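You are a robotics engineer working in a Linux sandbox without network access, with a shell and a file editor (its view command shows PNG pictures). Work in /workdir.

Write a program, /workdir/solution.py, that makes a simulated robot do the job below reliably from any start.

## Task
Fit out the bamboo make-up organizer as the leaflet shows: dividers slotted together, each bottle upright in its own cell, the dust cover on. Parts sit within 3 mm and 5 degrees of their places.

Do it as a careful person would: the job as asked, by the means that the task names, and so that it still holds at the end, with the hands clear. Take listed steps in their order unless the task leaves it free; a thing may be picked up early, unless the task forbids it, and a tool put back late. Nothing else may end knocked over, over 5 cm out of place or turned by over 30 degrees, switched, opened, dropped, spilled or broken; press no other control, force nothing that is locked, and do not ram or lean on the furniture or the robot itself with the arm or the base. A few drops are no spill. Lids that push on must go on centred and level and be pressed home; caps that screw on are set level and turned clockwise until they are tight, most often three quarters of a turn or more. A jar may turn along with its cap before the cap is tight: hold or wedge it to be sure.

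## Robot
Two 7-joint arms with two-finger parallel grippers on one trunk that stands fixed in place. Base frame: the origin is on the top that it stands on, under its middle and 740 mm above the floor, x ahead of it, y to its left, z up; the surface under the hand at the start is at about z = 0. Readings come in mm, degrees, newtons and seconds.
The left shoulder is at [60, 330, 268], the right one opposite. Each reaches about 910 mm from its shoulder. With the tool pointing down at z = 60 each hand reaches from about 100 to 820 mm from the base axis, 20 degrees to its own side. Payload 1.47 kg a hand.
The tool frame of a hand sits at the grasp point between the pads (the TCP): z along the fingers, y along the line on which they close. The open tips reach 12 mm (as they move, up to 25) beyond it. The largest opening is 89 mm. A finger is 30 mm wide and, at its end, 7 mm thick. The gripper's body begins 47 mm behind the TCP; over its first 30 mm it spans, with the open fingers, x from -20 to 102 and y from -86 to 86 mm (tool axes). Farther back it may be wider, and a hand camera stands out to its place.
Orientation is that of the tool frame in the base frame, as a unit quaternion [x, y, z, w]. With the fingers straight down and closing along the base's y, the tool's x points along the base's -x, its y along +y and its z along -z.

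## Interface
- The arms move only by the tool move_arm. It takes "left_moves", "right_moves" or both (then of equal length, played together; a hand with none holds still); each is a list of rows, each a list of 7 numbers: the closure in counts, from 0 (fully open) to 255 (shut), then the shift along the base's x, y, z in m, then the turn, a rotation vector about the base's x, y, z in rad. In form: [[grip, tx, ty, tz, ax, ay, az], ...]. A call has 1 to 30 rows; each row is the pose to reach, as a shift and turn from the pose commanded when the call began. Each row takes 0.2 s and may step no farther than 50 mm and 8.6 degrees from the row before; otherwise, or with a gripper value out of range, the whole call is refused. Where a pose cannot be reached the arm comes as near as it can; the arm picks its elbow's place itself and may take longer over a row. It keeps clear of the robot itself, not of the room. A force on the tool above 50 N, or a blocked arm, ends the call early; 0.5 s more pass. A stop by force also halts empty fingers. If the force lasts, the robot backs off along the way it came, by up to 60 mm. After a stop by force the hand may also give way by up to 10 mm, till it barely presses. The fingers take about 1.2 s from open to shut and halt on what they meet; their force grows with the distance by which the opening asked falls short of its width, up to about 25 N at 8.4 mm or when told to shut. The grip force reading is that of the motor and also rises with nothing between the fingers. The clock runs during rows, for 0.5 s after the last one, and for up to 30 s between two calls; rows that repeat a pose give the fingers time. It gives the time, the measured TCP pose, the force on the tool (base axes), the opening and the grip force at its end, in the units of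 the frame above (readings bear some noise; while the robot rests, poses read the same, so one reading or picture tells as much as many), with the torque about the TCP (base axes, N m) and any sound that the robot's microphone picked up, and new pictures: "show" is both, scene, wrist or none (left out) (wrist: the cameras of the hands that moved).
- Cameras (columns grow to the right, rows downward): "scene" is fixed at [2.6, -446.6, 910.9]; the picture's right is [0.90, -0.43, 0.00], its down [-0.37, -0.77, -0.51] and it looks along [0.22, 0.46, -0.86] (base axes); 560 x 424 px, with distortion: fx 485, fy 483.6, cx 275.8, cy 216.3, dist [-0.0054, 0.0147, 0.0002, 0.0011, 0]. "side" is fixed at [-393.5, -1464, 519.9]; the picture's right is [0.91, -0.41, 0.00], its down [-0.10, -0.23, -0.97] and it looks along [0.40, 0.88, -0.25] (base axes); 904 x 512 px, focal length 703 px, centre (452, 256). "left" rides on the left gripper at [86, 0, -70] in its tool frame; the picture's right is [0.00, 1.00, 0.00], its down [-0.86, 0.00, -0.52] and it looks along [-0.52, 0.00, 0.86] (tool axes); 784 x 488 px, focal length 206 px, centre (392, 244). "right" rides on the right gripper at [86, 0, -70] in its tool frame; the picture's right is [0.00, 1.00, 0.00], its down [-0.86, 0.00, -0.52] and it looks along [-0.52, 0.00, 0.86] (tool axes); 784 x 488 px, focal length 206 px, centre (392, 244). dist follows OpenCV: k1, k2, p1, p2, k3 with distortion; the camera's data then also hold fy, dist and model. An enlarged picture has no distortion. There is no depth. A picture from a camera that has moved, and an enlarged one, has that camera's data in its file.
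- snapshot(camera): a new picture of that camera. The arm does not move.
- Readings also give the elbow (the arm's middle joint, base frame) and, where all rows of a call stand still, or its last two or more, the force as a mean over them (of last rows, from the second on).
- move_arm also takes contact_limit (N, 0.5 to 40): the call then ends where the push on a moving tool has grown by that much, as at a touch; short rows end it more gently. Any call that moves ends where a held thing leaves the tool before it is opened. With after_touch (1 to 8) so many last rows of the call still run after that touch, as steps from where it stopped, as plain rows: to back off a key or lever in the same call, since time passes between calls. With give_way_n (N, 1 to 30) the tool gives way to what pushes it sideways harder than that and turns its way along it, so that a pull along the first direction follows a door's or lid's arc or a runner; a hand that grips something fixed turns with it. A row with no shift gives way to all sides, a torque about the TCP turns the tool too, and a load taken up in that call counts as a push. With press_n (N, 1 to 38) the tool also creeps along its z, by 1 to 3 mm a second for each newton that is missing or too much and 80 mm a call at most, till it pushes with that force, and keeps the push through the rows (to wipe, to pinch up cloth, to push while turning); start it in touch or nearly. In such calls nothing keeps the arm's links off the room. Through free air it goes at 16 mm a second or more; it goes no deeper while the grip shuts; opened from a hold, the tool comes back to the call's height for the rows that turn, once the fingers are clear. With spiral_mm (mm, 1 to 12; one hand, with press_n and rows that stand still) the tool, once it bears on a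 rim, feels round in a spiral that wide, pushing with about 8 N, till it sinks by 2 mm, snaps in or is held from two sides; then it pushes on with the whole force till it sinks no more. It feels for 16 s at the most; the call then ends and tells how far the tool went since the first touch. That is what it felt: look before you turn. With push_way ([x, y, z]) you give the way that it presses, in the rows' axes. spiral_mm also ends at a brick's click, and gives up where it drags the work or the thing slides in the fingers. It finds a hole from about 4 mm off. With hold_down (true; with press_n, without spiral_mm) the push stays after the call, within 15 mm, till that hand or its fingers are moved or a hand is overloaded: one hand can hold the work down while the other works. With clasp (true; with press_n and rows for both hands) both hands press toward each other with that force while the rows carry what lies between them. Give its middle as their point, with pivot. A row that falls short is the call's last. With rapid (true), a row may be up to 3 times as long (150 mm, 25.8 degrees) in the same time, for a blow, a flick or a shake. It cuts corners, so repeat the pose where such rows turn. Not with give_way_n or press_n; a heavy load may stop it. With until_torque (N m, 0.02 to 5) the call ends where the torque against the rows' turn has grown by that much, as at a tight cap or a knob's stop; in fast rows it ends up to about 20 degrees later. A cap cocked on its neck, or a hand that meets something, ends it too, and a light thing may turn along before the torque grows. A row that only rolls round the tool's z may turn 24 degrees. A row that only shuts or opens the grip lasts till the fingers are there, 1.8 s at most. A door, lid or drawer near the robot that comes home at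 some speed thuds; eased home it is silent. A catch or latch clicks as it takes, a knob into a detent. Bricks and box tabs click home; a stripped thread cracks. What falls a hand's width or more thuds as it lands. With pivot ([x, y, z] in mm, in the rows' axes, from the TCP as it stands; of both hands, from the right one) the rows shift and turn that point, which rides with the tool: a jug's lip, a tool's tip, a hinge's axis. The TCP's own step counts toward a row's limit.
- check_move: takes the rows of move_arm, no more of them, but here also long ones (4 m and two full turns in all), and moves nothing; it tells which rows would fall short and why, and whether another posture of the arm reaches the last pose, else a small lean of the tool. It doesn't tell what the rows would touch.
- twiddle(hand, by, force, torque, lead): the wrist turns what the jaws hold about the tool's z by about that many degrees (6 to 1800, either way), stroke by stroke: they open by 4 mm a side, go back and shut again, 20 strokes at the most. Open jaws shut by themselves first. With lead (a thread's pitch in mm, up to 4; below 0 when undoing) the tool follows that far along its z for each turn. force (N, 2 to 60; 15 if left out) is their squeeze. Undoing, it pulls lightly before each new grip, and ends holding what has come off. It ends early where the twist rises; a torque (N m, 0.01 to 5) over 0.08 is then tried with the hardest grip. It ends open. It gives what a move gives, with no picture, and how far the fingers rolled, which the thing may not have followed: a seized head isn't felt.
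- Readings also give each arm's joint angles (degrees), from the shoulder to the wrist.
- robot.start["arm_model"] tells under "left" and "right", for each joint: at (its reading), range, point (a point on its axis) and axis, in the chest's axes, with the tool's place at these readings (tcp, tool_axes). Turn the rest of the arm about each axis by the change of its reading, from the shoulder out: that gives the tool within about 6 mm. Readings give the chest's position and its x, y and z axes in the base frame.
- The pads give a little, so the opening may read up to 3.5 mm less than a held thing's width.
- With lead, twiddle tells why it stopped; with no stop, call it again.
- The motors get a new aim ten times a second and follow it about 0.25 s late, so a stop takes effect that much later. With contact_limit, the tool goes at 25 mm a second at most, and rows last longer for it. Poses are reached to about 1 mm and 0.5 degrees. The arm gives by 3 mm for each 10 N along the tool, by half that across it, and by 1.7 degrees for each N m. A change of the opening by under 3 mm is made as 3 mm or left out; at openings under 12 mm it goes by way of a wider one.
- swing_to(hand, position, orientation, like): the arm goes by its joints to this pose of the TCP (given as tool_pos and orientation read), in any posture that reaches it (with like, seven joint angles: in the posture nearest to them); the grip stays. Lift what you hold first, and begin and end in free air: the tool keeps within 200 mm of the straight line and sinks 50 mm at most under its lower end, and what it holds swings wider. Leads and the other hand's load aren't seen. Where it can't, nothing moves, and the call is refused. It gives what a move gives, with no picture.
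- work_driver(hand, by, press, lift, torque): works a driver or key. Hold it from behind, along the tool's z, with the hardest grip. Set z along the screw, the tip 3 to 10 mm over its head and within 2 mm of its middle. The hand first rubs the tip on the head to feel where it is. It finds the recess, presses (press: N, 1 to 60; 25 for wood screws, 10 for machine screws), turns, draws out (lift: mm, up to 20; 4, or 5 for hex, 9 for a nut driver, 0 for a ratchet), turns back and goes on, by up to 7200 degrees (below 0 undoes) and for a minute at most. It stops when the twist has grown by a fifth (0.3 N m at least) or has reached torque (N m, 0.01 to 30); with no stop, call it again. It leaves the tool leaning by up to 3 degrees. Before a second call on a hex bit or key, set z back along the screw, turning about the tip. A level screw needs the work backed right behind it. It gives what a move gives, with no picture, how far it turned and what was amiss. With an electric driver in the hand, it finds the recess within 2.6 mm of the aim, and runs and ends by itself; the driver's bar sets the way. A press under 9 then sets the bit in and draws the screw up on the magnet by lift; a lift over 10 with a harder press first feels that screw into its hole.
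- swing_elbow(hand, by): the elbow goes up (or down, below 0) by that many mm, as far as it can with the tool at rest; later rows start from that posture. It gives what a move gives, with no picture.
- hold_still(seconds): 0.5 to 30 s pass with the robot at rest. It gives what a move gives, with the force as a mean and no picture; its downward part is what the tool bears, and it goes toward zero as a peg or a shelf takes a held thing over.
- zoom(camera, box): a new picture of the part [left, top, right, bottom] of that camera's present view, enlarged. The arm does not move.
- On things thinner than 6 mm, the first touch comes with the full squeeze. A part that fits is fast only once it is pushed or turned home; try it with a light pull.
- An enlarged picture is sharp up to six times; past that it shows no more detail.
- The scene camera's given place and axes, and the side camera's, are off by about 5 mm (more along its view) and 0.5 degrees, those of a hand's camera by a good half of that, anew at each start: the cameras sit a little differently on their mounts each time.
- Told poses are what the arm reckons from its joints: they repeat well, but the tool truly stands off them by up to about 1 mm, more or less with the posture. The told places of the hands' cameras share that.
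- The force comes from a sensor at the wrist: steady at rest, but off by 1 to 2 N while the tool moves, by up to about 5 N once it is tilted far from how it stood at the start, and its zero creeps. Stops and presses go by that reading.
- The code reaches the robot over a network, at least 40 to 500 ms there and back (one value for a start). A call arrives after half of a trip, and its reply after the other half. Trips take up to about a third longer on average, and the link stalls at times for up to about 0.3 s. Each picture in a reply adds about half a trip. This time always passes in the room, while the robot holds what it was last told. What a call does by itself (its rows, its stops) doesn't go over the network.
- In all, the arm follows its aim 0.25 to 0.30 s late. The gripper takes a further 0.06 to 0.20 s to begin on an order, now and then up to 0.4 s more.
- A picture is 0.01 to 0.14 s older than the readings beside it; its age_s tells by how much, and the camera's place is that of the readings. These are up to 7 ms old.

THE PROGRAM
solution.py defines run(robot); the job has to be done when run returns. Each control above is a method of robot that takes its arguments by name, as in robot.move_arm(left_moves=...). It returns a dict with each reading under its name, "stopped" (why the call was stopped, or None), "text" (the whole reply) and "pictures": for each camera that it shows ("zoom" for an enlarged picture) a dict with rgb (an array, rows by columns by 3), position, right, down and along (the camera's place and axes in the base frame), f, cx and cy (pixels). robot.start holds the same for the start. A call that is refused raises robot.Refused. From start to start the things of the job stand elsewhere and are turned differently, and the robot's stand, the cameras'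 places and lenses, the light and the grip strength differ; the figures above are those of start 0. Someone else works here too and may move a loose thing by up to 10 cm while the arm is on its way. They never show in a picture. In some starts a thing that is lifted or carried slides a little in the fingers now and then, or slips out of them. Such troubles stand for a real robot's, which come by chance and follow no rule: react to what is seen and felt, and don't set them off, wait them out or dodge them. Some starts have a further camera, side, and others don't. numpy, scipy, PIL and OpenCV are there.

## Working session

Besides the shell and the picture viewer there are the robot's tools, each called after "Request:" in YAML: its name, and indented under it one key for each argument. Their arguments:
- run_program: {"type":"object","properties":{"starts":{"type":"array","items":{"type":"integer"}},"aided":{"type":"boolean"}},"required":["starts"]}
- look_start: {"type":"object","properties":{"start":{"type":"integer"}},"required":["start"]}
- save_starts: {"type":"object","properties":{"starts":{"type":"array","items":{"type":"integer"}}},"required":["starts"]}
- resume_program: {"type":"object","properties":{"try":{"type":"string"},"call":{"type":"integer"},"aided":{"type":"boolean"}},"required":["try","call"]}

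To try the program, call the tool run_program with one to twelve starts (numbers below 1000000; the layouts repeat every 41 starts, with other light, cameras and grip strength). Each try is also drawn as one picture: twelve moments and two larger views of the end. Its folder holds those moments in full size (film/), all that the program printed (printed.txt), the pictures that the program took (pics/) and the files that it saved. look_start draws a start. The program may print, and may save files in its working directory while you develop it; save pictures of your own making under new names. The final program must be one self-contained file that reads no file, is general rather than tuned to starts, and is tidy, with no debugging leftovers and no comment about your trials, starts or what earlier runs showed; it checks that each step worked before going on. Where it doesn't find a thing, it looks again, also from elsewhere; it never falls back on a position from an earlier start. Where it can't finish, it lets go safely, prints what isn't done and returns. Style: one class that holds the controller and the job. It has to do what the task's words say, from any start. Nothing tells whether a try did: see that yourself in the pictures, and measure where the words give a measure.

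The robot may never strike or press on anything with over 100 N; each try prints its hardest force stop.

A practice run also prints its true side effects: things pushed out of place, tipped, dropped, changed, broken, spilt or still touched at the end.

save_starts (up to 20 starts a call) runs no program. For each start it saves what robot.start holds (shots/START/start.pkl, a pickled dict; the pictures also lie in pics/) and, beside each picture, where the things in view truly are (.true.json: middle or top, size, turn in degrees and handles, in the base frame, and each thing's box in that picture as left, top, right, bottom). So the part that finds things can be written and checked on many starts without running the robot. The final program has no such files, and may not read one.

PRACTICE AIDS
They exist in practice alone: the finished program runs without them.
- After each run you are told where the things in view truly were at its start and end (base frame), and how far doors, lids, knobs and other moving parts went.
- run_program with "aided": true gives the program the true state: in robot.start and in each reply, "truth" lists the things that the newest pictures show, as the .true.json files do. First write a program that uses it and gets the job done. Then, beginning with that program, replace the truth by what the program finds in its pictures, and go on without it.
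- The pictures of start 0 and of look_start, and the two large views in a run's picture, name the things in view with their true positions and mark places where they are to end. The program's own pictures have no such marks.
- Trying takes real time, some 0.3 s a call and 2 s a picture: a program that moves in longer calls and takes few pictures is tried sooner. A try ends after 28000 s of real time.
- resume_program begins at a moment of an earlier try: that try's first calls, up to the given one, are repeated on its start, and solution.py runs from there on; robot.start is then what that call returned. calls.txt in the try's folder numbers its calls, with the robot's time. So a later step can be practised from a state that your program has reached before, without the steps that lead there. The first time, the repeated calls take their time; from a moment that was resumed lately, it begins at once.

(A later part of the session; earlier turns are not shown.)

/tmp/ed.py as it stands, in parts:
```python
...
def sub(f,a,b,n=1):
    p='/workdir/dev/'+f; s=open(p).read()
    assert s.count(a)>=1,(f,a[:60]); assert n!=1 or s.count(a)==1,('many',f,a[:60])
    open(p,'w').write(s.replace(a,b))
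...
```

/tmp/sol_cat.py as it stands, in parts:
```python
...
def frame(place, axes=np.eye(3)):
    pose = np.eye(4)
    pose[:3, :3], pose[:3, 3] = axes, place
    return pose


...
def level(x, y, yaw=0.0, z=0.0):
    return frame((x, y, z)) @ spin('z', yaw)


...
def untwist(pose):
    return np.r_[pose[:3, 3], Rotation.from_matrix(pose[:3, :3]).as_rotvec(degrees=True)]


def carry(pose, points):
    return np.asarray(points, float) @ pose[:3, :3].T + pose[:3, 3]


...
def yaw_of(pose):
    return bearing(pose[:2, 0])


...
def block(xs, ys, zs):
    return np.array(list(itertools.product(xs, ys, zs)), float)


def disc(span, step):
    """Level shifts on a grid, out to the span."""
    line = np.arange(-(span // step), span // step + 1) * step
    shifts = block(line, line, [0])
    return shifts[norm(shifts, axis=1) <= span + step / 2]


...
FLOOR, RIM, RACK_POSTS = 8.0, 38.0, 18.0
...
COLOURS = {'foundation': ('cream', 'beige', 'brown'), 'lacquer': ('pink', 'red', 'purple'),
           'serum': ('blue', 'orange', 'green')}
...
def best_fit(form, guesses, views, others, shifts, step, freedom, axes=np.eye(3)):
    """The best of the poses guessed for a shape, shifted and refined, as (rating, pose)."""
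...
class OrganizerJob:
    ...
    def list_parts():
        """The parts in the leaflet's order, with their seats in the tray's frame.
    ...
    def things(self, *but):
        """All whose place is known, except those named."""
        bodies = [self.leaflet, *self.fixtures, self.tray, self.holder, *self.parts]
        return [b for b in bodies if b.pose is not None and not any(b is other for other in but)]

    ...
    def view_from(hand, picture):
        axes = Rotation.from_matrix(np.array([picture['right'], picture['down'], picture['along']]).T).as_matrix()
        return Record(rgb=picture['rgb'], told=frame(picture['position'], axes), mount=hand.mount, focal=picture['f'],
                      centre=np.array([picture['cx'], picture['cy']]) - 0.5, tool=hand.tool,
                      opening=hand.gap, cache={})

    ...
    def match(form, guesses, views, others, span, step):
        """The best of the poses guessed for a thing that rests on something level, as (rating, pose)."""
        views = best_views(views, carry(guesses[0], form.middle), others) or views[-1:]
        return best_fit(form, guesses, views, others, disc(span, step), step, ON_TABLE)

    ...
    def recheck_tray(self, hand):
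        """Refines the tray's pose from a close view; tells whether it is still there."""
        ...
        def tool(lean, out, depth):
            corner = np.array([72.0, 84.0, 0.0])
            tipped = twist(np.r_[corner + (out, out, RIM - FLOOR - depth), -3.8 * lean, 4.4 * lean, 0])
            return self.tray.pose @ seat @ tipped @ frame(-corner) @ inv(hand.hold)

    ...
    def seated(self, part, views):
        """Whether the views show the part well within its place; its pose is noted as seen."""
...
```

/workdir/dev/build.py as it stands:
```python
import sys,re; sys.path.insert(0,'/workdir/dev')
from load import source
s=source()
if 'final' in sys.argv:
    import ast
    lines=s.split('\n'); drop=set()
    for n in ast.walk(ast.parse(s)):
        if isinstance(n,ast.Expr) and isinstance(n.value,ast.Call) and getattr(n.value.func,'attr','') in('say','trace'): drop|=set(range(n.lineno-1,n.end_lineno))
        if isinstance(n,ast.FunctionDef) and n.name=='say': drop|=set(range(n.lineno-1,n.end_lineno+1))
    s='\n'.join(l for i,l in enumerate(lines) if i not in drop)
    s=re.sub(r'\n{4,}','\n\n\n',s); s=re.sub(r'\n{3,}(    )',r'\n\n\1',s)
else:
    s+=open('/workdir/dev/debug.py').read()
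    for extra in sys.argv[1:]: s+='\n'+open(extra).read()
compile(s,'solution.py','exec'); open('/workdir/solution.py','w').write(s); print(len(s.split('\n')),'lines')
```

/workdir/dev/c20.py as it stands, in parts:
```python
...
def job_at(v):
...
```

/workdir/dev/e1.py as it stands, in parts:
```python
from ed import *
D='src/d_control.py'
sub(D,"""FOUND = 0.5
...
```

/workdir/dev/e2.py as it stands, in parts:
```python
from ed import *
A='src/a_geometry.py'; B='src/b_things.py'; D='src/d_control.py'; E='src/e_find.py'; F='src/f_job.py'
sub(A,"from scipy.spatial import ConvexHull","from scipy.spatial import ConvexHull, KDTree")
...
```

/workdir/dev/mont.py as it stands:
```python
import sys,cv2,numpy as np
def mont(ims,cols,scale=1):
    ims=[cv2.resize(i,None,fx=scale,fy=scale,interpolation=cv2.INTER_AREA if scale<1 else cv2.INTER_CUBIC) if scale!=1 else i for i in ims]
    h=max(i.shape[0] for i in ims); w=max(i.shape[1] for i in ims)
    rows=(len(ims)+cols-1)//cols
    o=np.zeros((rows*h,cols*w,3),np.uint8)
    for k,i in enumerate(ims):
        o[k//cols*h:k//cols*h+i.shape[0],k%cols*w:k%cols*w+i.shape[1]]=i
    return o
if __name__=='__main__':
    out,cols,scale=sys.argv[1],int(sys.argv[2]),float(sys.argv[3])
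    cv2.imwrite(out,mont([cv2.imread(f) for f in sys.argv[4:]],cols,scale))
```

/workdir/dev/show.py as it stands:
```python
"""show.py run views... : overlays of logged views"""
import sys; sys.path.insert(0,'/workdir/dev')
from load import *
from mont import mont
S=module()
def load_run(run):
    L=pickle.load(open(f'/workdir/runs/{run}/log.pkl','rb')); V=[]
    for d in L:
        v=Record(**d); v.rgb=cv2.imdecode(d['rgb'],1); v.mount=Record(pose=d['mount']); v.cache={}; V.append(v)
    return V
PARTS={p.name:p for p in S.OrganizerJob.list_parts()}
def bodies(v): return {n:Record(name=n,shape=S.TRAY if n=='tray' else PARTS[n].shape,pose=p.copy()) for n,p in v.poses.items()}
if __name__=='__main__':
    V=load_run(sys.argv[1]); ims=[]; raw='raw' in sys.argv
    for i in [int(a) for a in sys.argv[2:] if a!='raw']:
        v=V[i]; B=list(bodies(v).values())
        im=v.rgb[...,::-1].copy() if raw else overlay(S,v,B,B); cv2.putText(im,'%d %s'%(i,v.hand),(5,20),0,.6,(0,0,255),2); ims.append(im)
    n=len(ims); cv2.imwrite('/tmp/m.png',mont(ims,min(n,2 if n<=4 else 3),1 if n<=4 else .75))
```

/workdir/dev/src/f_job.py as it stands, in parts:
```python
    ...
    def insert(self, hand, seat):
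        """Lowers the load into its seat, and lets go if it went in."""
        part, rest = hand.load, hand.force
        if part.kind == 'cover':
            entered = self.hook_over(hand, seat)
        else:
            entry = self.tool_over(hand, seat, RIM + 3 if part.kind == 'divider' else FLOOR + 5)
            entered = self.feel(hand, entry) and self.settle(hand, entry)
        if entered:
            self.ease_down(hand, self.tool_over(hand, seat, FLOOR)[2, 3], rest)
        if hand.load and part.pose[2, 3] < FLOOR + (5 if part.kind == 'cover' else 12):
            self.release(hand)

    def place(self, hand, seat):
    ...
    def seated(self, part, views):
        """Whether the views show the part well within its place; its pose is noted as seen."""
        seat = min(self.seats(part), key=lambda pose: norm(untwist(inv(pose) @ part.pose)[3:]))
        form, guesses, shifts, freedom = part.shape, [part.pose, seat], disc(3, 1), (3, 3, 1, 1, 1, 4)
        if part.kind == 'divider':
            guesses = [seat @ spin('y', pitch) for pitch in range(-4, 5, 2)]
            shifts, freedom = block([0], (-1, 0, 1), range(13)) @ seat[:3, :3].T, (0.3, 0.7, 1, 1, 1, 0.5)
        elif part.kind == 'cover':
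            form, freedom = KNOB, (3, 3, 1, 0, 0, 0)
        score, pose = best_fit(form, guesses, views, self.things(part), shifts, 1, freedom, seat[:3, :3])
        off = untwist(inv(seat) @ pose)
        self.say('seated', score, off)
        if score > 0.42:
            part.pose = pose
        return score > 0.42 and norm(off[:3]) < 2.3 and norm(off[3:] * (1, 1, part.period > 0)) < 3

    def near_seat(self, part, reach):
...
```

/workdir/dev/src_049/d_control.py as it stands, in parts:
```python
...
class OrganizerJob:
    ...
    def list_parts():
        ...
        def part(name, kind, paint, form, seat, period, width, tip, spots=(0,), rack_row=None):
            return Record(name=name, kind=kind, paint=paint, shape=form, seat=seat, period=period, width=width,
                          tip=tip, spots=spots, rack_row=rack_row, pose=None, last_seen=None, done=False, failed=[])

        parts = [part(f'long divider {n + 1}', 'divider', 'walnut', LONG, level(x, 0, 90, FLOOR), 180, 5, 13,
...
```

```bash
cd /workdir/dev && cat > c41.py <<'EOF'
from c20 import *
rows=[]
for d in sorted(glob.glob('/workdir/runs/02[89]_*')+glob.glob('/workdir/runs/044_*')+glob.glob('/workdir/runs/048_*')+glob.glob('/workdir/runs/045_*')):
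    run=d.split('/')[-1]
    try: import pickle; L=pickle.load(open(d+'/log.pkl','rb'))
    except Exception as e: continue
    name=None; last={}
    for l in open(d+'/log.txt'):
        m=re.match(r'.*\] plan (.*?) (left|right) ',l)
        if m: name=m[1]
        m=re.match(r'.*\|v(\d+)\] seated (\S+) \[(.*)\]',l)
        if m and name and name not in last: last[name]=(int(m[1]),float(m[2]),np.array(m[3].split(),float))
    J=S.OrganizerJob.list_parts()
    for p in J:
        if p.name not in last or p.kind=='divider': continue
        i,sc,off=last[p.name]; v=L[i]
        if not v['truth']: continue
        tr=[t for t in v['truth'] if t['name']=='bamboo organizer']; ts=[t for t in v['truth'] if p.kind in t['name'] and (p.paint in t['name'] or p.kind=='cover')]
        if not tr or not ts: continue
        T=S.level(*tr[0]['centre'][:2],S.yaw_of(v['poses']['tray']))
        o=S.carry(inv(T@p.seat),np.array(ts[0]['centre'],float))[:2]
        rows.append((p.kind,run,p.name,sc,norm(off[:3]),norm(o),o,off[:3]))
for k in('foundation','lacquer','serum','cover'):
    R=[r for r in rows if r[0]==k and r[5]<8]; a=np.array([r[4] for r in R]); b=np.array([r[5] for r in R]); o=np.array([r[6] for r in R])
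    print(k,len(R),'meas',np.percentile(a,[50,90,97,100]).round(1),'true',np.percentile(b,[50,90,97,100]).round(1),'mean',o.mean(0).round(2),'sd',o.std(0).round(2))
    for r in R:
        if r[4]>1.5 or r[5]>2: print('    ',r[1:3],r[3],round(r[4],1),round(r[5],1),r[6].round(1),r[7].round(1))
EOF
python3 c41.py
```

```text
foundation 66 meas [0.9 1.4 1.9 3.4] true [0.9 1.5 1.7 2.1] mean [-0.08  0.18] sd [0.8  0.69]
     ('028_start84', 'beige foundation') 0.67 1.8 0.8 [ 0.6 -0.5] [ 0.3 -1.7  0.5]
     ('028_start84', 'brown foundation') 0.53 1.7 1.4 [ 1.4 -0.2] [ 1.5 -0.5 -0.6]
     ('028_start86', 'brown foundation') 0.59 1.8 1.5 [ 0.9 -1.2] [ 0.5 -1.6 -0.6]
     ('028_start87', 'cream foundation') 0.66 1.8 0.7 [-0.6  0.4] [ 1.5  0.4 -0.8]
     ('029_start92', 'brown foundation') 0.54 2.6 1.1 [-0.7  0.8] [-1.6  1.8 -0.9]
     ('029_start93', 'beige foundation') 0.65 0.7 2.1 [-1.9  0.8] [ 0.7  0.  -0. ]
     ('029_start93', 'brown foundation') 0.62 3.4 0.9 [-0.8 -0.4] [-0.  -3.4 -0. ]
lacquer 63 meas [1.  1.7 1.9 3. ] true [0.9 1.5 1.7 2.2] mean [-0.14  0.  ] sd [0.73 0.62]
     ('028_start61', 'purple lacquer') 0.65 1.8 0.3 [-0.1  0.2] [-1.  -0.3  1.5]
     ('028_start83', 'pink lacquer') 0.72 1.8 0.5 [0.1 0.4] [ 1.4 -0.1  1.2]
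     ('029_start89', 'purple lacquer') 0.73 1.6 1.1 [-1.1  0.3] [ 0.9 -0.4  1.3]
     ('029_start91', 'red lacquer') 0.73 1.6 1.4 [0.8 1.2] [0.1 1.4 0.8]
     ('029_start92', 'pink lacquer') 0.65 1.9 2.2 [-1.8 -1.2] [1.7 0.6 0.5]
     ('044_start140', 'red lacquer') 0.7 1.5 1.1 [-0.5 -1. ] [ 0.6 -0.5  1.3]
     ('044_start300', 'red lacquer') 0.67 1.8 0.6 [-0.5 -0.3] [-1.4 -0.7  0.8]
     ('044_start300', 'purple lacquer') 0.72 1.7 1.2 [-0.7 -0.9] [0.9 0.6 1.3]
     ('044_start304', 'pink lacquer') 0.77 1.7 0.9 [0.9 0.1] [1.6 0.4 0.6]
     ('044_start304', 'red lacquer') 0.69 2.4 1.1 [-0.5 -1. ] [-0.7 -0.1  2.3]
     ('044_start304', 'purple lacquer') 0.65 3.0 1.6 [ 0.2 -1.6] [-0.5 -2.4  1.8]
     ('048_start143', 'purple lacquer') 0.67 1.7 1.4 [0.8 1.1] [0.5 0.4 1.6]
serum 69 meas [0.9 1.5 2.2 2.2] true [0.7 1.5 1.7 2.5] mean [-0.02  0.07] sd [0.66 0.67]
     ('028_start61', 'blue serum') 0.75 1.8 1.3 [ 1.3 -0.1] [1.4 1.  0.6]
     ('029_start89', 'green serum') 0.66 1.6 1.7 [-1.1  1.3] [-0.5 -1.   1. ]
     ('044_start304', 'blue serum') 0.76 2.2 1.7 [-1.4  0.9] [-0.6  0.   2.1]
     ('044_start304', 'orange serum') 0.72 2.2 0.9 [-0.  -0.9] [ 0.5 -0.2  2.1]
     ('044_start304', 'green serum') 0.71 2.2 2.5 [-1.6 -1.9] [ 0.5 -0.8  2. ]
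     ('045_start141', 'orange serum') 0.62 1.6 0.3 [-0.2 -0.2] [ 0.8 -0.9 -1. ]
cover 21 meas [1.4 1.9 2.2 2.5] true [1.  1.4 1.7 2.2] mean [-0.12 -0.05] sd [0.8  0.79]
     ('028_start84', 'dust cover') 0.67 1.9 1.0 [-0.6  0.8] [ 1.6 -0.4 -0.8]
     ('028_start86', 'dust cover') 0.63 1.9 1.0 [-1.   0.1] [ 1.8 -0.5  0.1]
     ('028_start87', 'dust cover') 0.65 2.5 2.2 [ 1.2 -1.9] [-1.6  1.8 -0.4]
     ('029_start85', 'dust cover') 0.67 1.7 1.0 [ 1.  -0.2] [-1.4  1.  -0.3]
     ('029_start90', 'dust cover') 0.75 2.1 1.0 [ 1.  -0.3] [ 1.6 -0.1 -1.3]
     ('044_start140', 'dust cover') 0.74 1.8 1.0 [ 1.  -0.2] [-0.9  0.2 -1.6]
     ('044_start300', 'dust cover') 0.6 1.6 1.0 [-0.7  0.7] [-1.2 -1.  -0.2]
     ('044_start303', 'dust cover') 0.6 1.8 1.0 [-1. -0.] [ 1.6  0.8 -0.2]
     ('048_start317', 'dust cover') 0.44 1.6 1.0 [-0.  1.] [-0.5 -0.4 -1.4]
```

```bash
cd /workdir && python3 dev/build.py
```

```text
1996 lines
```

Request:
run_program:
  starts: [319,145]
  aided: true

```text
start 319: the program ran to its end; ended at 1038 s after 786 calls; force stops 0; side effects: none; picture: runs/051_start319/film.png
truly, at the start (base frame, mm): bamboo organizer middle [349.0, 105.0, 19.0], turned -75.0 degrees; long brown divider middle [181.0, 327.0, 23.0], turned -70.0 degrees; short cream divider middle [256.0, 355.0, 23.0], turned -70.0 degrees; long brown divider middle [218.0, 341.0, 23.0], turned -70.0 degrees; short cream divider middle [293.0, 369.0, 23.0], turned -70.0 degrees; brown foundation bottle middle [356.0, -316.0, 37.0], turned 124.0 degrees; beige foundation bottle middle [202.0, 98.0, 37.0], turned 94.0 degrees; cream foundation bottle middle [402.0, -106.0, 37.0], turned -19.0 degrees; purple nail lacquer bottle middle [430.0,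 -283.0, 35.0], turned -124.0 degrees; red nail lacquer bottle middle [132.0, -81.0, 35.0], turned 124.0 degrees; pink nail lacquer bottle middle [243.0, -253.0, 35.0], turned -177.0 degrees; green serum bottle middle [367.0, -41.0, 39.0], turned -164.0 degrees; orange serum bottle middle [293.0, -72.0, 39.0], turned 83.0 degrees; blue serum bottle middle [222.0, -96.0, 39.0], turned -41.0 degrees; clear dust cover middle [477.0, 342.0, 55.0], turned -8.0 degrees; divider holder middle [237.0, 348.0, 9.0], turned -70.0 degrees
truly, at the end (base frame, mm): bamboo organizer middle [350.0, 105.0, 19.0], turned -75.0 degrees; long brown divider middle [354.0, 91.0, 23.0], turned 15.0 degrees; short cream divider middle [375.0, 112.0, 23.0], turned -75.0 degrees; long brown divider middle [342.0, 135.0, 23.0], turned 15.0 degrees; short cream divider middle [324.0, 99.0, 23.0], turned -75.0 degrees; brown foundation bottle middle [390.0, 166.0, 45.0], turned 105.0 degrees; beige foundation bottle middle [337.0, 151.0, 45.0], turned 105.0 degrees; cream foundation bottle middle [286.0, 140.0, 45.0], turned -76.0 degrees; purple nail lacquer bottle middle [399.0, 127.0, 43.0], turned -75.0 degrees; red nail lacquer bottle middle [347.0, 114.0, 43.0], turned 105.0 degrees; pink nail lacquer bottle middle [297.0, 99.0, 43.0], turned -75.0 degrees; green serum bottle middle [411.0, 79.0, 47.0], turned -140.0 degrees; orange serum bottle middle [361.0, 65.0, 47.0], turned 103.0 degrees; blue serum bottle middle [309.0, 52.0, 47.0], turned -25.0 degrees; clear dust cover middle [350.0, 105.0, 63.0], turned -75.0 degrees
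[ 755|c561|v113] NOT PICKED purple lacquer
END done 14 events 1 worst 1.6 mm 1 deg; bad: [] cpu 62 MB 442

start 145: the program ran to its end; ended at 1071 s after 780 calls; force stops 0; side effects: none; picture: runs/051_start145/film.png
truly, at the start (base frame, mm): bamboo organizer middle [361.0, -145.0, 19.0], turned 47.0 degrees; long brown divider middle [65.0, -147.0, 23.0], turned -48.0 degrees; short cream divider middle [125.0, -93.0, 23.0], turned -48.0 degrees; long brown divider middle [95.0, -120.0, 23.0], turned -48.0 degrees; short cream divider middle [154.0, -66.0, 23.0], turned -48.0 degrees; brown foundation bottle middle [452.0, -310.0, 37.0], turned -137.0 degrees; beige foundation bottle middle [535.0, -290.0, 37.0], turned 73.0 degrees; cream foundation bottle middle [500.0, -64.0, 37.0], turned 132.0 degrees; purple nail lacquer bottle middle [209.0, -334.0, 35.0], turned -95.0 degrees; red nail lacquer bottle middle [501.0, -535.0, 35.0], turned 112.0 degrees; pink nail lacquer bottle middle [393.0, -461.0, 35.0], turned 44.0 degrees; green serum bottle middle [441.0, 10.0, 39.0], turned -150.0 degrees; orange serum bottle middle [581.0, -479.0, 39.0], turned 48.0 degrees; blue serum bottle middle [508.0, -211.0, 39.0], turned 127.0 degrees; clear dust cover middle [332.0, 171.0, 55.0], turned 114.0 degrees; organizer leaflet middle [658.0, 26.0, 133.0], turned -47.0 degrees
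truly, at the end (base frame, mm): bamboo organizer middle [361.0, -145.0, 19.0], turned 46.0 degrees; long brown divider middle [371.0, -135.0, 23.0], turned 137.0 degrees; short cream divider middle [342.0, -127.0, 23.0], turned 46.0 degrees; long brown divider middle [340.0, -167.0, 23.0], turned -44.0 degrees; short cream divider middle [381.0, -163.0, 23.0], turned 46.0 degrees; brown foundation bottle middle [291.0, -144.0, 45.0], turned -133.0 degrees; beige foundation bottle middle [329.0, -181.0, 45.0], turned 47.0 degrees; cream foundation bottle middle [366.0, -218.0, 45.0], turned 46.0 degrees; purple nail lacquer bottle middle [318.0, -114.0, 43.0], turned 46.0 degrees; red nail lacquer bottle middle [357.0, -151.0, 43.0], turned -133.0 degrees; pink nail lacquer bottle middle [394.0, -187.0, 43.0], turned 47.0 degrees; green serum bottle middle [351.0, -80.0, 47.0], turned -144.0 degrees; orange serum bottle middle [389.0, -116.0, 47.0], turned 94.0 degrees; blue serum bottle middle [427.0, -152.0, 47.0], turned 126.0 degrees; clear dust cover middle [361.0, -144.0, 63.0], turned 47.0 degrees; trim sleeve middle [-485.0, 831.0, 15.0], turned -45.0 degrees
[ 778|c551|v112] NOT PICKED purple lacquer
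[ 817|c576|v119] SLIDE purple lacquer [0.91 1.32 3.23] tilt 0 yaw -3.31
[ 822|c580|v121] SLIDE purple lacquer [1.18 0.45 3.2 ] tilt 1 yaw -3.98
[ 961|c691|v146] SLIDE green serum [-1.16  0.45  2.42] tilt 2 yaw 33.45
[ 984|c710|v152] REVIEW purple lacquer
[ 984|c712|v154] REVIEW blue serum
END done 14 events 7 worst 2.2 mm 1 deg; bad: [] cpu 61 MB 423
```

```bash
cd /workdir && grep -n -B7 -A6 "NOT PICKED" runs/051_start319/log.txt | cut -c1-150; grep -n -B5 -A4 "NOT PICKED" runs/051_start145/log.txt | cut -c1-150;  grep -n -B6 -A6 "REVIEW" runs/051_start145/log.txt | cut -c1-150; grep -n -A16 "plan pink" runs/051_start319/log.txt | cut -c1-150; cat dev/pics.py
```

```text
161-[ 732|c542|v109] ease left 0.6 0.6:-0.3,-0.8,3.2
162-[ 736|c545|v110] tray 0.99 [0.19 0.05 0.03]
163-[ 736|c546|v111] seated 0.74 [0.36 0.48 0.41 0.33 0.73 0.2 ]
164-[ 737|c549|v111] plan purple lacquer right spot 0.00 tilt 0.00 rolls 34.09 36.12 room 55.00 10.20
165-[ 742|c552|v112] recheck purple lacquer 0.75 [-2.81  1.38 -0.92]
166-[ 752|c559|v113] recheck purple lacquer 0.78 [-0.16 -0.65  4.19]
167-[ 752|c559|v113] not gripped None
168:[ 755|c561|v113] NOT PICKED purple lacquer
169-[ 760|c567|v115] study 0.71 2
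170-[ 760|c567|v115]   true study [ 0.27 -1.75  0.  ] yaw -2.67 tilt 0 0.00
171-[ 769|c570|v115] plan purple lacquer right spot -0.00 tilt -0.00 rolls 81.30 81.12 room 55.00 7.39
172-[ 774|c573|v116] recheck purple lacquer 0.72 [ 0.01 -0.72 -2.8 ]
173-[ 782|c578|v117] recheck purple lacquer 0.76 [ 0.22 -0.38  0.94]
174-[ 784|c579|v117] grip 16.10 [-105.    7.  111.  148.  -11.   35.  -71.]
160-[ 762|c538|v110] seated 0.70 [-0.26  0.41  0.89  0.14 -0.86  0.27]
161-[ 764|c541|v110] plan purple lacquer right spot 4.50 tilt -12.00 rolls 41.26 -20.29 room 39.84 10.47
162-[ 767|c544|v111] recheck purple lacquer 0.78 [-0.28  0.58  0.97]
163-[ 775|c549|v112] recheck purple lacquer 0.73 [ 0.67 -0.35  4.98]
164-[ 775|c549|v112] not gripped None
165:[ 778|c551|v112] NOT PICKED purple lacquer
166-[ 784|c557|v114] study 0.75 2
167-[ 784|c557|v114]   true study [-0.36 -0.18  0.  ] yaw -0.32 tilt 0 0.00
168-[ 794|c559|v114]   check: right (row 9: the arm would meet the robot's body; short by 39.0 mm and 6.0 degrees; no clear posture rea
169-[ 794|c561|v114] plan purple lacquer right spot -4.50 tilt -12.00 rolls -47.12 31.35 room 34.51 11.88
236-[ 984|c710|v152] seated 0.61 [ 0.22  0.27  1.15  0.34 -0.61  0.24]
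237-[ 984|c710|v152] seated 0.67 [-0.99  0.94  1.05  0.19 -0.04  0.02]
238-[ 984|c710|v152] seated 0.57 [ 0.17  0.66  0.55  1.15 -0.46 -2.88]
239-[ 984|c710|v152] seated 0.77 [-1.03  0.4   2.73  0.02 -0.03  0.64]
240-[ 984|c710|v152] seated 0.79 [-0.6   0.03  2.22  0.01 -0.02  0.94]
241-[ 984|c710|v152] seated 0.74 [ 0.36 -1.41  2.04 -0.21 -0.02 -0.44]
242:[ 984|c710|v152] REVIEW purple lacquer
243-[ 984|c711|v153] tray 0.99 [-0.01 -0.04  0.02]
244-[ 984|c712|v154] seated 0.63 [-0.63  0.46  0.96  0.82  0.7  -0.35]
245:[ 984|c712|v154] REVIEW blue serum
246-[ 984|c713|v155] tray 0.99 [-0.01  0.    0.  ]
247-[ 984|c714|v156] seated 0.82 [-0.84  0.15  1.09 -0.07 -0.01  0.42]
248:[ 984|c714|v156] REVIEW green serum
249-[ 984|c715|v157] tray 0.99 [ 0.01 -0.   -0.  ]
250-[ 984|c716|v158] seated 0.77 [-0.01 -0.95  0.48 -0.07  0.   -0.96]
251-[ 990|c719|v158] plan dust cover right spot 0.00 tilt -0.00 rolls 22.06 -15.26 room 93.00 19.43
252-[ 995|c722|v159] recheck dust cover 0.64 [ 0.25  0.69 -0.57]
253-[1000|c725|v160] recheck dust cover 0.60 [ 0.23 -0.23  0.05]
254-[1002|c726|v160] grip 23.60 [ 74.  26. -14. 102.   8.  53. -27.]
134:[ 649|c477|v93] plan pink lacquer right spot 0.00 tilt -0.00 rolls -51.59 13.00 room 55.00 7.85
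135-[ 654|c480|v94] recheck pink lacquer 0.83 [-2.83 -1.42  1.63]
136-[ 660|c484|v95] recheck pink lacquer 0.81 [ 0.53 -0.36 -0.07]
137-[ 663|c485|v95] grip 16.10 [-143.   49.  158.  181.  -22.   48.   64.]
138-[ 663|c486|v96] load 0.77 [ 0.26  0.2   0.02 -0.14 -0.36  0.09]
139-[ 663|c486|v96]   true load [ 0.56 -0.4  -0.02] yaw -0.20 tilt 0 gap 16.10
140-[ 669|c490|v97] tray 1.00 [ 1.14 -0.33  0.22]
141-[ 669|c491|v98] load 0.78 [ 0.14 -0.01 -0.57  0.04 -0.66  0.13]
142-[ 669|c491|v98]   true load [0.61 0.39 0.25] yaw 0.74 tilt 0 gap 16.10
143-[ 674|c494|v99] tray 1.00 [0.18 0.2  0.01]
144-[ 674|c495|v100] load 0.71 [ 0.1  -0.14  0.34 -0.14 -0.   -0.14]
145-[ 674|c495|v100]   true load [ 0.72 -0.33  0.12] yaw 0.45 tilt 0 gap 16.10
146-[ 688|c505|v100] ease left 0.3 0.3:-0.3,0.3,3.3
147-[ 691|c508|v101] tray 1.00 [ 0.1  -0.08 -0.01]
148-[ 691|c509|v102] seated 0.77 [-1.05  0.13  0.26  0.37  0.57  0.13]
149-[ 693|c512|v102] plan red lacquer right spot 0.00 tilt 0.00 rolls 34.59 32.52 room 26.25 10.30
150-[ 697|c515|v103] recheck red lacquer 0.81 [-1.77 -0.09  0.07]
"""pics.py run first last [step]: montage of a try's own pictures by call number"""
import sys,glob,cv2,json; sys.path.insert(0,'/workdir/dev')
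from mont import mont
d='/workdir/runs/'+sys.argv[1]; a,b=int(sys.argv[2]),int(sys.argv[3]); Z=[l.split() for l in open(d+'/calls.txt') if l.endswith('zoom\n')]; T={int(f.split('/')[-1][:3]):'c'+z[0]+' '+z[1] for f,z in zip(sorted(glob.glob(d+'/pics/*zoom.png')),Z)}
F=[f for f in sorted(glob.glob(d+'/pics/*zoom.png')) if a<=int(f.split('/')[-1][:3])<=b][::int((sys.argv+[1])[4])]; ims=[]
for f in F:
    im=cv2.imread(f); n=int(f.split('/')[-1][:3]); p=json.load(open(f[:-3]+'json'))['position']
    cv2.putText(im,'%d %ss %s'%(n,T.get(n),[round(x) for x in p]),(5,30),0,1,(0,0,255),2); ims.append(im)
n=len(ims); c=2 if n<=4 else 3 if n<=9 else 4
cv2.imwrite('/tmp/m.png',mont(ims,c,{2:.8,3:.55,4:.42}[c])); print(n)
```

```bash
cd /workdir && ls runs/049_start319/pics | sed -n '95,112p' | tr '\n' ' '; ls runs/049_start319/pics | wc -l; python3 - <<'EOF'
import glob
d='/workdir/runs/049_start319'
Z=[l.split() for l in open(d+'/calls.txt') if l.endswith('zoom\n')]
F=sorted(glob.glob(d+'/pics/*zoom.png'))
print([(f.split('/')[-1][:3],z[0]) for f,z in zip(F,Z)][88:125])
EOF
```

```text
263_zoom.json 263_zoom.png 270_zoom.json 270_zoom.png 272_zoom.json 272_zoom.png 277_zoom.json 277_zoom.png 278_zoom.json 278_zoom.png 281_zoom.json 281_zoom.png 282_zoom.json 282_zoom.png 319_zoom.json 319_zoom.png 320_zoom.json 320_zoom.png 334
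[('508', '464'), ('509', '465'), ('512', '468'), ('513', '469'), ('528', '483'), ('529', '484'), ('535', '490'), ('539', '494'), ('541', '496'), ('546', '500'), ('547', '501'), ('550', '504'), ('551', '505'), ('565', '519'), ('566', '520'), ('572', '526'), ('576', '530'), ('579', '532'), ('583', '536'), ('584', '537'), ('587', '540'), ('588', '541'), ('602', '555'), ('603', '556'), ('609', '562'), ('615', '567'), ('617', '569'), ('621', '573'), ('622', '574'), ('625', '577'), ('626', '578'), ('639', '591'), ('640', '592'), ('646', '598'), ('654', '605'), ('656', '607'), ('660', '611')]
```

```bash
cd /workdir && python3 dev/pics.py 049_start319 498 529 && cat dev/c38.py | head -40; grep calibrate runs/051_start319/log.txt; sed -n '455,486p' runs/049_start319/calls.txt | tr '\n' ';'
```

```text
8
"""offline seated checks"""
import sys,re,glob,time; sys.path.insert(0,'/workdir/dev')
from c20 import *
from multiprocessing import Pool
def one(run):
    V=load_run(run); name=None; views=[]; out=[]; last=-9
    for l in open(f'/workdir/runs/{run}/log.txt'):
        m=re.search(r'\] plan ((?:long|short) divider \d|\w+ \w+)',l)
        if m: name=m[1]
        m=re.match(r'.*\|v(\d+)\] seated (\S+) \[(.*)\]',l)
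        if not m or 'divider' not in name: continue
        i=int(m[1]); J=job_at(V[i]); p=[p for p in J.parts if p.name==name][0]
        if i-last>2: views=[]; pose=p.pose
        last=i; views.append(V[i]); p.pose=pose
        said=[]; J.say=lambda *w: said.append(w)
        ok=J.seated(p,views); pose=p.pose
        t=min([t for t in V[i].truth if name.split()[0] in t['name'] and 'divider' in t['name']],key=lambda t:norm(t['centre']-pose[:3,3]))
        old=np.array(m[3].split(),float); oldok=float(m[2])>.42 and norm(old[:3])<2.3 and norm(old[3:])<3
        out.append((run[:3]+run[9:],i,name,len(views),ok,oldok,t['centre'][2],said[0][1],said[0][2]))
    return out
if __name__=='__main__':
    runs=[d.split('/')[-1] for pat in sys.argv[1:] for d in sorted(glob.glob('/workdir/runs/'+pat))]
    R=sum(Pool(2).map(one,runs,1),[])
    print(len(R),'first views',sum(r[3]==1 for r in R),'new ok',sum(r[3]==1 and r[4] for r in R),'old ok',sum(r[3]==1 and r[5] for r in R))
    for r in R:
        if not r[4] or r[6]>24 or r[3]>1: print(*r[:7],'%.2f'%r[7],r[8].round(1))
    print(np.percentile([r[7] for r in R],(0,5,25,50)))
[  96|c57|v15] calibrate right 4 3 0.97 [-1.62 -0.   -3.09 -0.   -0.52  0.21]
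[ 129|c74|v19] calibrate left 4 3 0.99 [ 1.28 -0.27  5.81  0.31 -0.38  0.02]
455 636.6 s move_arm;456 637.9 s move_arm;457 639.2 s move_arm;458 639.3 s zoom;459 641.4 s move_arm;460 641.5 s zoom;461 643.8 s move_arm;462 643.9 s check_move;463 648.0 s move_arm;464 648.2 s zoom;465 648.5 s zoom;466 650.0 s move_arm;467 653.1 s move_arm;468 653.3 s zoom;469 653.6 s zoom;470 655.1 s move_arm;471 657.4 s move_arm;472 658.7 s move_arm;473 660.0 s move_arm;474 661.3 s move_arm;475 662.5 s move_arm;476 663.6 s move_arm;477 664.7 s move_arm;478 665.8 s move_arm;479 666.9 s move_arm;480 668.0 s move_arm;481 669.5 s move_arm;482 671.2 s move_arm;483 671.4 s zoom;484 671.7 s zoom;485 673.0 s swing_elbow;486 673.2 s check_move;
```

View /tmp/m.png

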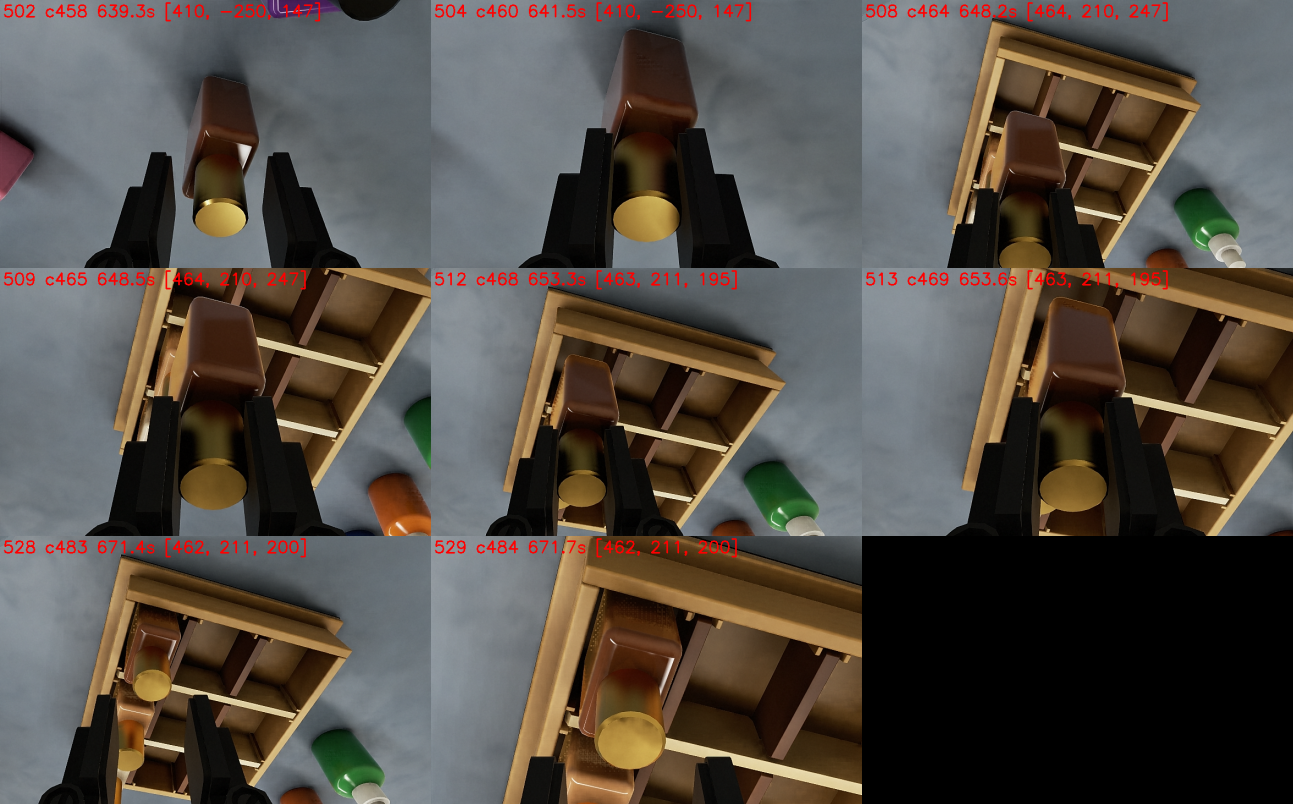

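```bash
cd /workdir/dev && cat > c42.py <<'EOF'
from c20 import *
import json
V=load_run('051_start319')
d='/workdir/runs/049_start319'
ref={h:[v for v in V[20:] if v.hand==h][-1] for h in('left','right')}
J=job_at(V[-12]); J.say=lambda *w: print('   ',*[np.round(x,2) if not isinstance(x,str) else x for x in w])
p=[p for p in J.parts if p.name=='pink lacquer'][0]
print([k for k in vars(V[30])])
j=json.load(open(d+'/pics/566_zoom.json')); print(j)
EOF
python3 c42.py; cd ..; python3 dev/pics.py 049_start319 535 566
```

```text
['rgb', 'told', 'mount', 'focal', 'centre', 'tool', 'opening', 'hand', 'load', 'time', 'truth', 'poses', 'racked', 'table', 'leaflet', 'holder', 'cache']
{'position': [298.5, 184.0, 200.3], 'right': [0.9995, -0.0293, -0.0062], 'down': [-0.0222, -0.861, 0.5082], 'along': [-0.0203, -0.5078, -0.8612], 'f': 1185.0, 'cx': 363.3, 'cy': 298.5, 'age_s': 0.038}
9
```

View /tmp/m.png

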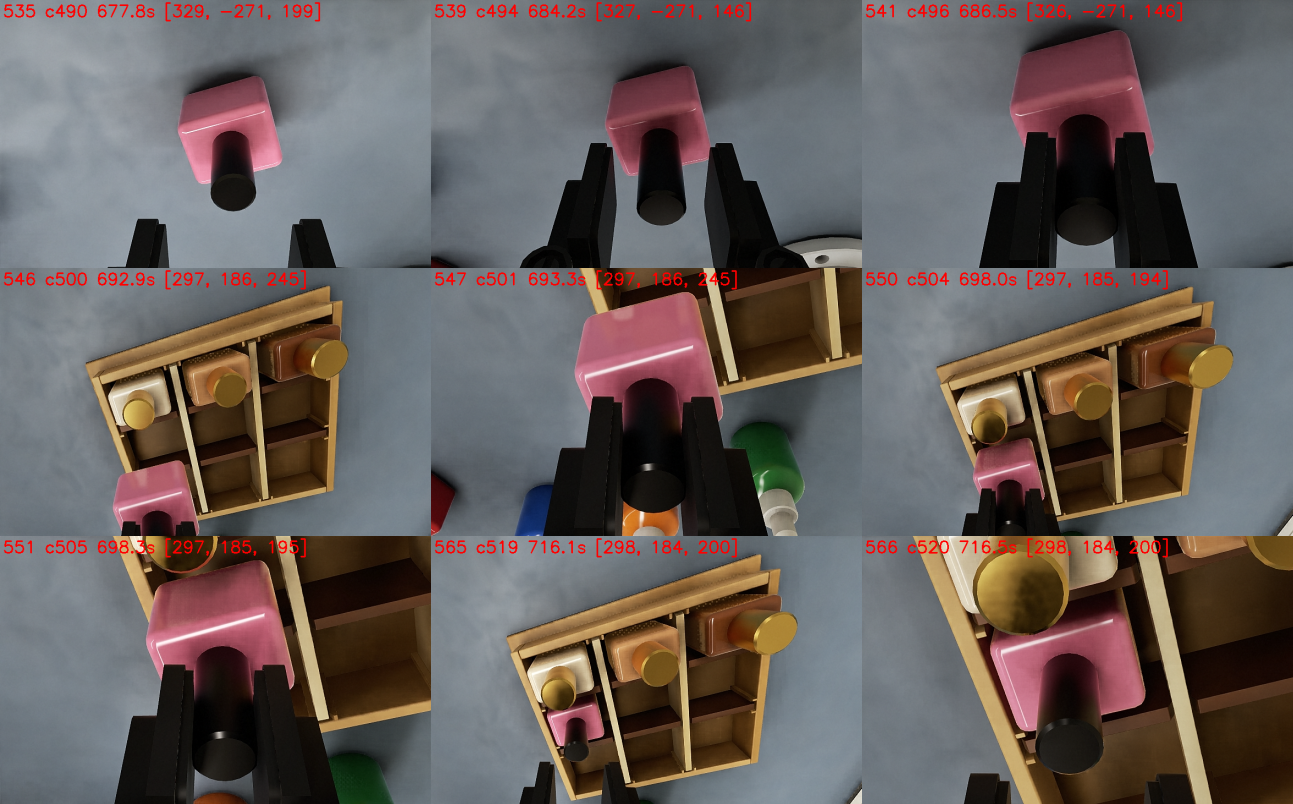

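```bash
cd /workdir/dev && cat > c42.py <<'EOF'
from c20 import *
import json
from scipy.spatial.transform import Rotation
V=load_run('051_start319')
d='/workdir/runs/049_start319'
ref=[v for v in V[20:] if v.hand=='right'][-1]
cam=inv(ref.tool)@ref.told
def view(n,gap):
    j=json.load(open(d+'/pics/%d_zoom.json'%n)); j['rgb']=cv2.imread(d+'/pics/%d_zoom.png'%n)[...,::-1].copy()
    h=Record(mount=ref.mount,tool=None,gap=gap); v=S.OrganizerJob.view_from(h,j); v.tool=v.told@inv(cam); return v
J=job_at(V[102]); J.say=lambda *w: print('   ',*[np.round(x,2) if not isinstance(x,str) else x for x in w])
p=[p for p in J.parts if p.name=='pink lacquer'][0]
for n,m,gap in((546,547,16),(550,551,16),(565,566,25)):
    a,b=view(n,gap),view(m,gap); J.look=lambda *x,**k:a
    keep=p.pose; p.pose=None; J.recheck_tray(None); p.pose=keep
    seat=J.tray.pose@p.seat
    print(n,'tool in seat',S.carry(inv(seat),b.tool[:3,3]).round(1),'axis',(b.tool[:3,2]@seat[:3,:3]).round(3))
    if gap==25: J.seated(p,[b])
    else:
        g=S.frame(S.carry(b.tool,(0,0,25+52)),seat[:3,:3])
        sc,pose=S.best_fit(p.shape,[g],[b],J.things(p),S.block(range(-3,4),range(-3,4),range(-3,4)),1,(3,3,3,3,3,4))
        print('   free fit',round(sc,2),S.untwist(inv(seat)@pose).round(1))
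EOF
python3 c42.py; sed -n '500,521p' ../runs/049_start319/calls.txt | tr '\n' ';'
```

```text
    tray 0.86 [-0.5  -0.34 -0.15]
546 tool in seat [ -0.9  -0.8 167.8] axis [-0.  0. -1.]
   free fit 0.8 [-0.6 -0.5 91.1 -0.4 -0.8 -0.1]
    tray 0.91 [-0.21  0.33 -0.05]
550 tool in seat [ -0.3  -0.5 116.2] axis [-0.01  0.01 -1.  ]
   free fit 0.73 [-0.8  0.3 39.7 -0.3 -0.3 -0.3]
    tray 0.99 [ 0.48 -0.04  0.  ]
565 tool in seat [  0.2  -0.8 122.3] axis [-0.01 -0.   -1.  ]
    seated 0.79 [-0.15  1.98  0.33  0.32  0.69 -0.75]
500 692.9 s zoom;501 693.3 s zoom;502 694.7 s move_arm;503 697.8 s move_arm;504 698.0 s zoom;505 698.3 s zoom;506 699.8 s move_arm;507 702.1 s move_arm;508 703.4 s move_arm;509 704.7 s move_arm;510 706.0 s move_arm;511 707.3 s move_arm;512 708.4 s move_arm;513 709.5 s move_arm;514 710.6 s move_arm;515 711.7 s move_arm;516 712.8 s move_arm;517 714.3 s move_arm;518 716.0 s move_arm;519 716.1 s zoom;520 716.5 s zoom;521 717.6 s swing_elbow;
```

```bash
cd /workdir/dev && cat >> c41.py <<'EOF'
R=[r for r in rows if r[0]!='cover' and r[5]<8]
for wz in(0,.4,1):
    a=np.array([norm(r[7]*(1,1,wz)) for r in R]); print(wz,len(a),[(t,int((a>t).sum())) for t in(1.5,1.7,1.8,2,2.3)])
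EOF
python3 c41.py | tail -3; grep -n "def best_fit" -A22 src/c_vision.py
```

```text
0 198 [(1.5, 11), (1.7, 6), (1.8, 4), (2, 3), (2.3, 3)]
0.4 198 [(1.5, 11), (1.7, 7), (1.8, 4), (2, 3), (2.3, 3)]
1 198 [(1.5, 24), (1.7, 18), (1.8, 12), (2, 7), (2.3, 4)]
303:def best_fit(form, guesses, views, others, shifts, step, freedom, axes=np.eye(3)):
304-    """The best of the poses guessed for a shape, shifted and refined, as (rating, pose)."""
305-    best = 0.0, guesses[0]
306-    for _, pose in search(form, guesses, views, others, shifts, step)[:3]:
307-        body = Record(shape=form, pose=pose)
308-        fit(body, views, others, freedom, 1.3 * step, axes)
309-        best = max(best, (rating(body, views, others, min(step, 2.5)), body.pose), key=first_of)
310-    return best
311-
312-
313-def best_apart(form, found, others):
314-    """The best of the matches, each given as (rating, pose), that lie where no other part is."""
315-    taken = np.array([carry(other.pose, other.shape.middle) for other in others
316-                      if other.shape is not TRAY and other.shape is not HOLDER])
317-    apart = min(20, 2.5 * np.ptp(form.box, axis=0).min())
318-    return max(((score, pose) for score, pose in found
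319-                if norm(taken - carry(pose, form.middle), axis=1).min() > apart), key=first_of, default=(0, np.eye(4)))
320-
321-
322-def fit_mount(body, views, others, mount):
323-    """Fits a camera's mount along with the pose of a thing on the table; tells which share of its edges is met.
324-
325-    Each view is first matched alone, since the mount may be off by as much as lies between parallel edges.
```

```bash
cd /workdir/dev && cat > /tmp/e.py <<'EOF'
from ed import *
sub('src/f_job.py', '''        """Whether the views show the part well within its place; its pose is noted as seen."""
''', '''        """Whether the views show the part well within its place; its pose is noted as seen.

        A bottle has play in its cell, so its centring is judged strictly, though less so after each new setting.
        """
''')
sub('src/f_job.py', '''        form, guesses, shifts, freedom = part.shape, [part.pose, seat], disc(3, 1), (3, 3, 1, 1, 1, 4)
''', '''        form, guesses, shifts, freedom = part.shape, [part.pose, seat], disc(3, 1), (3, 3, 1, 1, 1, 4)
        aside, above = (min(1.5 + 0.3 * part.settings, 2.4), 4.5) if part.kind in COLOURS else (2.3, 2.3)
''')
sub('src/f_job.py', '''        return score > 0.42 and norm(off[:3]) < 2.3 and norm(off[3:] * (1, 1, part.period > 0)) < 3
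''', '''        return score > 0.42 and norm(off[:3] / (aside, aside, above)) < 1 \\
            and norm(off[3:] * (1, 1, part.period > 0)) < 3
''')
sub('src/f_job.py', '''        if hand.load and part.pose[2, 3] < FLOOR + (5 if part.kind == 'cover' else 12):
''', '''        if hand.load and part.pose[2, 3] < FLOOR + (5 if part.kind == 'cover' else 12):
            part.settings += 1
''')
sub('src/d_control.py', '''                          tip=tip, spots=spots, rack_row=rack_row, pose=None, last_seen=None, done=False, failed=[])
''', '''                          tip=tip, spots=spots, rack_row=rack_row, pose=None, last_seen=None, done=False, failed=[],
                          settings=0)
''')
EOF
PYTHONPATH=. python3 /tmp/e.py; cd ..; for r in 020 021 022 024 028 029 030 031 032 044 045 051; do for f in runs/${r}_*/log.txt; do [ -f $f ] && grep -B1 "\] DROP" $f | grep LOSE | sed "s/{.*'centre'/ /; s/'size.*'tilt'/tilt/; s/, 'foot.*//" | sed "s|^|$(echo $f | cut -d/ -f2) |" | cut -c1-150; done; done; cat dev/inj3.py | head -30
```

```text
020_start53 [ 229|c105|v21] LOSE long divider 1 [193.45 318.53  85.98]  : [194.0, 318.0, 23.0], tilt: 0
021_start60 [ 589|c419|v76] LOSE brown foundation [ 280.77 -343.25   90.4 ]  : [258.0, -270.0, 13.0], tilt: 89
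024_start61 [ 658|c424|v82] LOSE brown foundation [409.08 190.69  99.88]  : [502.0, 76.0, 26.0], tilt: 95
024_start61 [ 720|c453|v89] LOSE brown foundation [475.59  38.59  99.57]  : [491.0, 61.0, 20.0], tilt: 90
024_start66 [1064|c622|v119] LOSE blue serum [ 410.17 -220.86   95.2 ]  : [408.0, -221.0, 39.0], tilt: 0
028_start61 [ 927|c612|v128] LOSE orange serum [149.03 101.53 100.05]  : [204.0, 81.0, 19.0], tilt: 91
028_start79 [ 329|c223|v41] LOSE short divider 1 [254.5    1.33  99.49]  : [239.0, 89.0, 41.0], tilt: 90
028_start84 [ 255|c157|v32] LOSE long divider 2 [345.72 337.03 100.04]  : [346.0, 337.0, 23.0], tilt: 1
028_start84 [ 288|c180|v38] LOSE long divider 2 [345.17 336.58  90.56]  : [346.0, 337.0, 23.0], tilt: 1
029_start79 [1085|c706|v146] LOSE pink lacquer [460.01  -2.44  99.59]  : [454.0, 14.0, 35.0], tilt: 0
030_start100 [ 833|c550|v106] LOSE purple lacquer [215.14  -8.47 100.65]  : [216.0, -9.0, 35.0], tilt: 0
030_start79 [ 201|c105|v25] LOSE long divider 1 [159.63 178.5   86.59]  : [158.0, 179.0, 23.0], tilt: 0
030_start96 [ 210|c110|v25] LOSE long divider 1 [247.04 250.79  99.82]  : [235.0, 244.0, 18.0], tilt: 120
031_start94 [ 976|c584|v115] LOSE blue serum [ 245.85 -277.42   84.94]  : [244.0, -280.0, 39.0], tilt: 0
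031_start96 [ 548|c401|v74] LOSE beige foundation [ 409.17 -182.91   85.93]  : [377.0, -241.0, 12.0], tilt: 90
044_start303 [ 216|c111|v25] LOSE long divider 1 [256.42 230.88  96.12]  : [255.0, 230.0, 23.0], tilt: 0
044_start303 [ 739|c473|v93] LOSE cream foundation [ 274.23 -141.39   85.33]  : [290.0, -196.0, 20.0], tilt: 90
044_start303 [1058|c730|v150] LOSE purple lacquer [ 413.64 -332.9    85.46]  : [420.0, -315.0, 35.0], tilt: 0
# a few bottles are let go once, somewhere over the tray
import random
WANT = lambda part: part.name in ('beige foundation', 'red lacquer', 'orange serum')
class Inj3(Inj):
    def lift(self, hand):
        part = hand.load
        if part.name not in self.dropped and WANT(part):
            Dev0.lift(self, hand)
            rnd = random.Random(int(self.tray.pose[0, 3]) + len(part.name))
            goal = carry(self.tray.pose, (rnd.uniform(-45, 45), rnd.uniform(-55, 55), 0))
            self.travel(hand, frame((goal - part.pose[:3, 3]) * (1, 1, 0)) @ hand.tool)
        return super().lift(hand)

    def install(self, part):
        if part.kind != 'cover' and (part.kind == 'divider' or WANT(part) or part.paint in ('cream', 'pink')):
            super().install(part)
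Dev0 = Inj.__mro__[1]
Dev = Inj3
```

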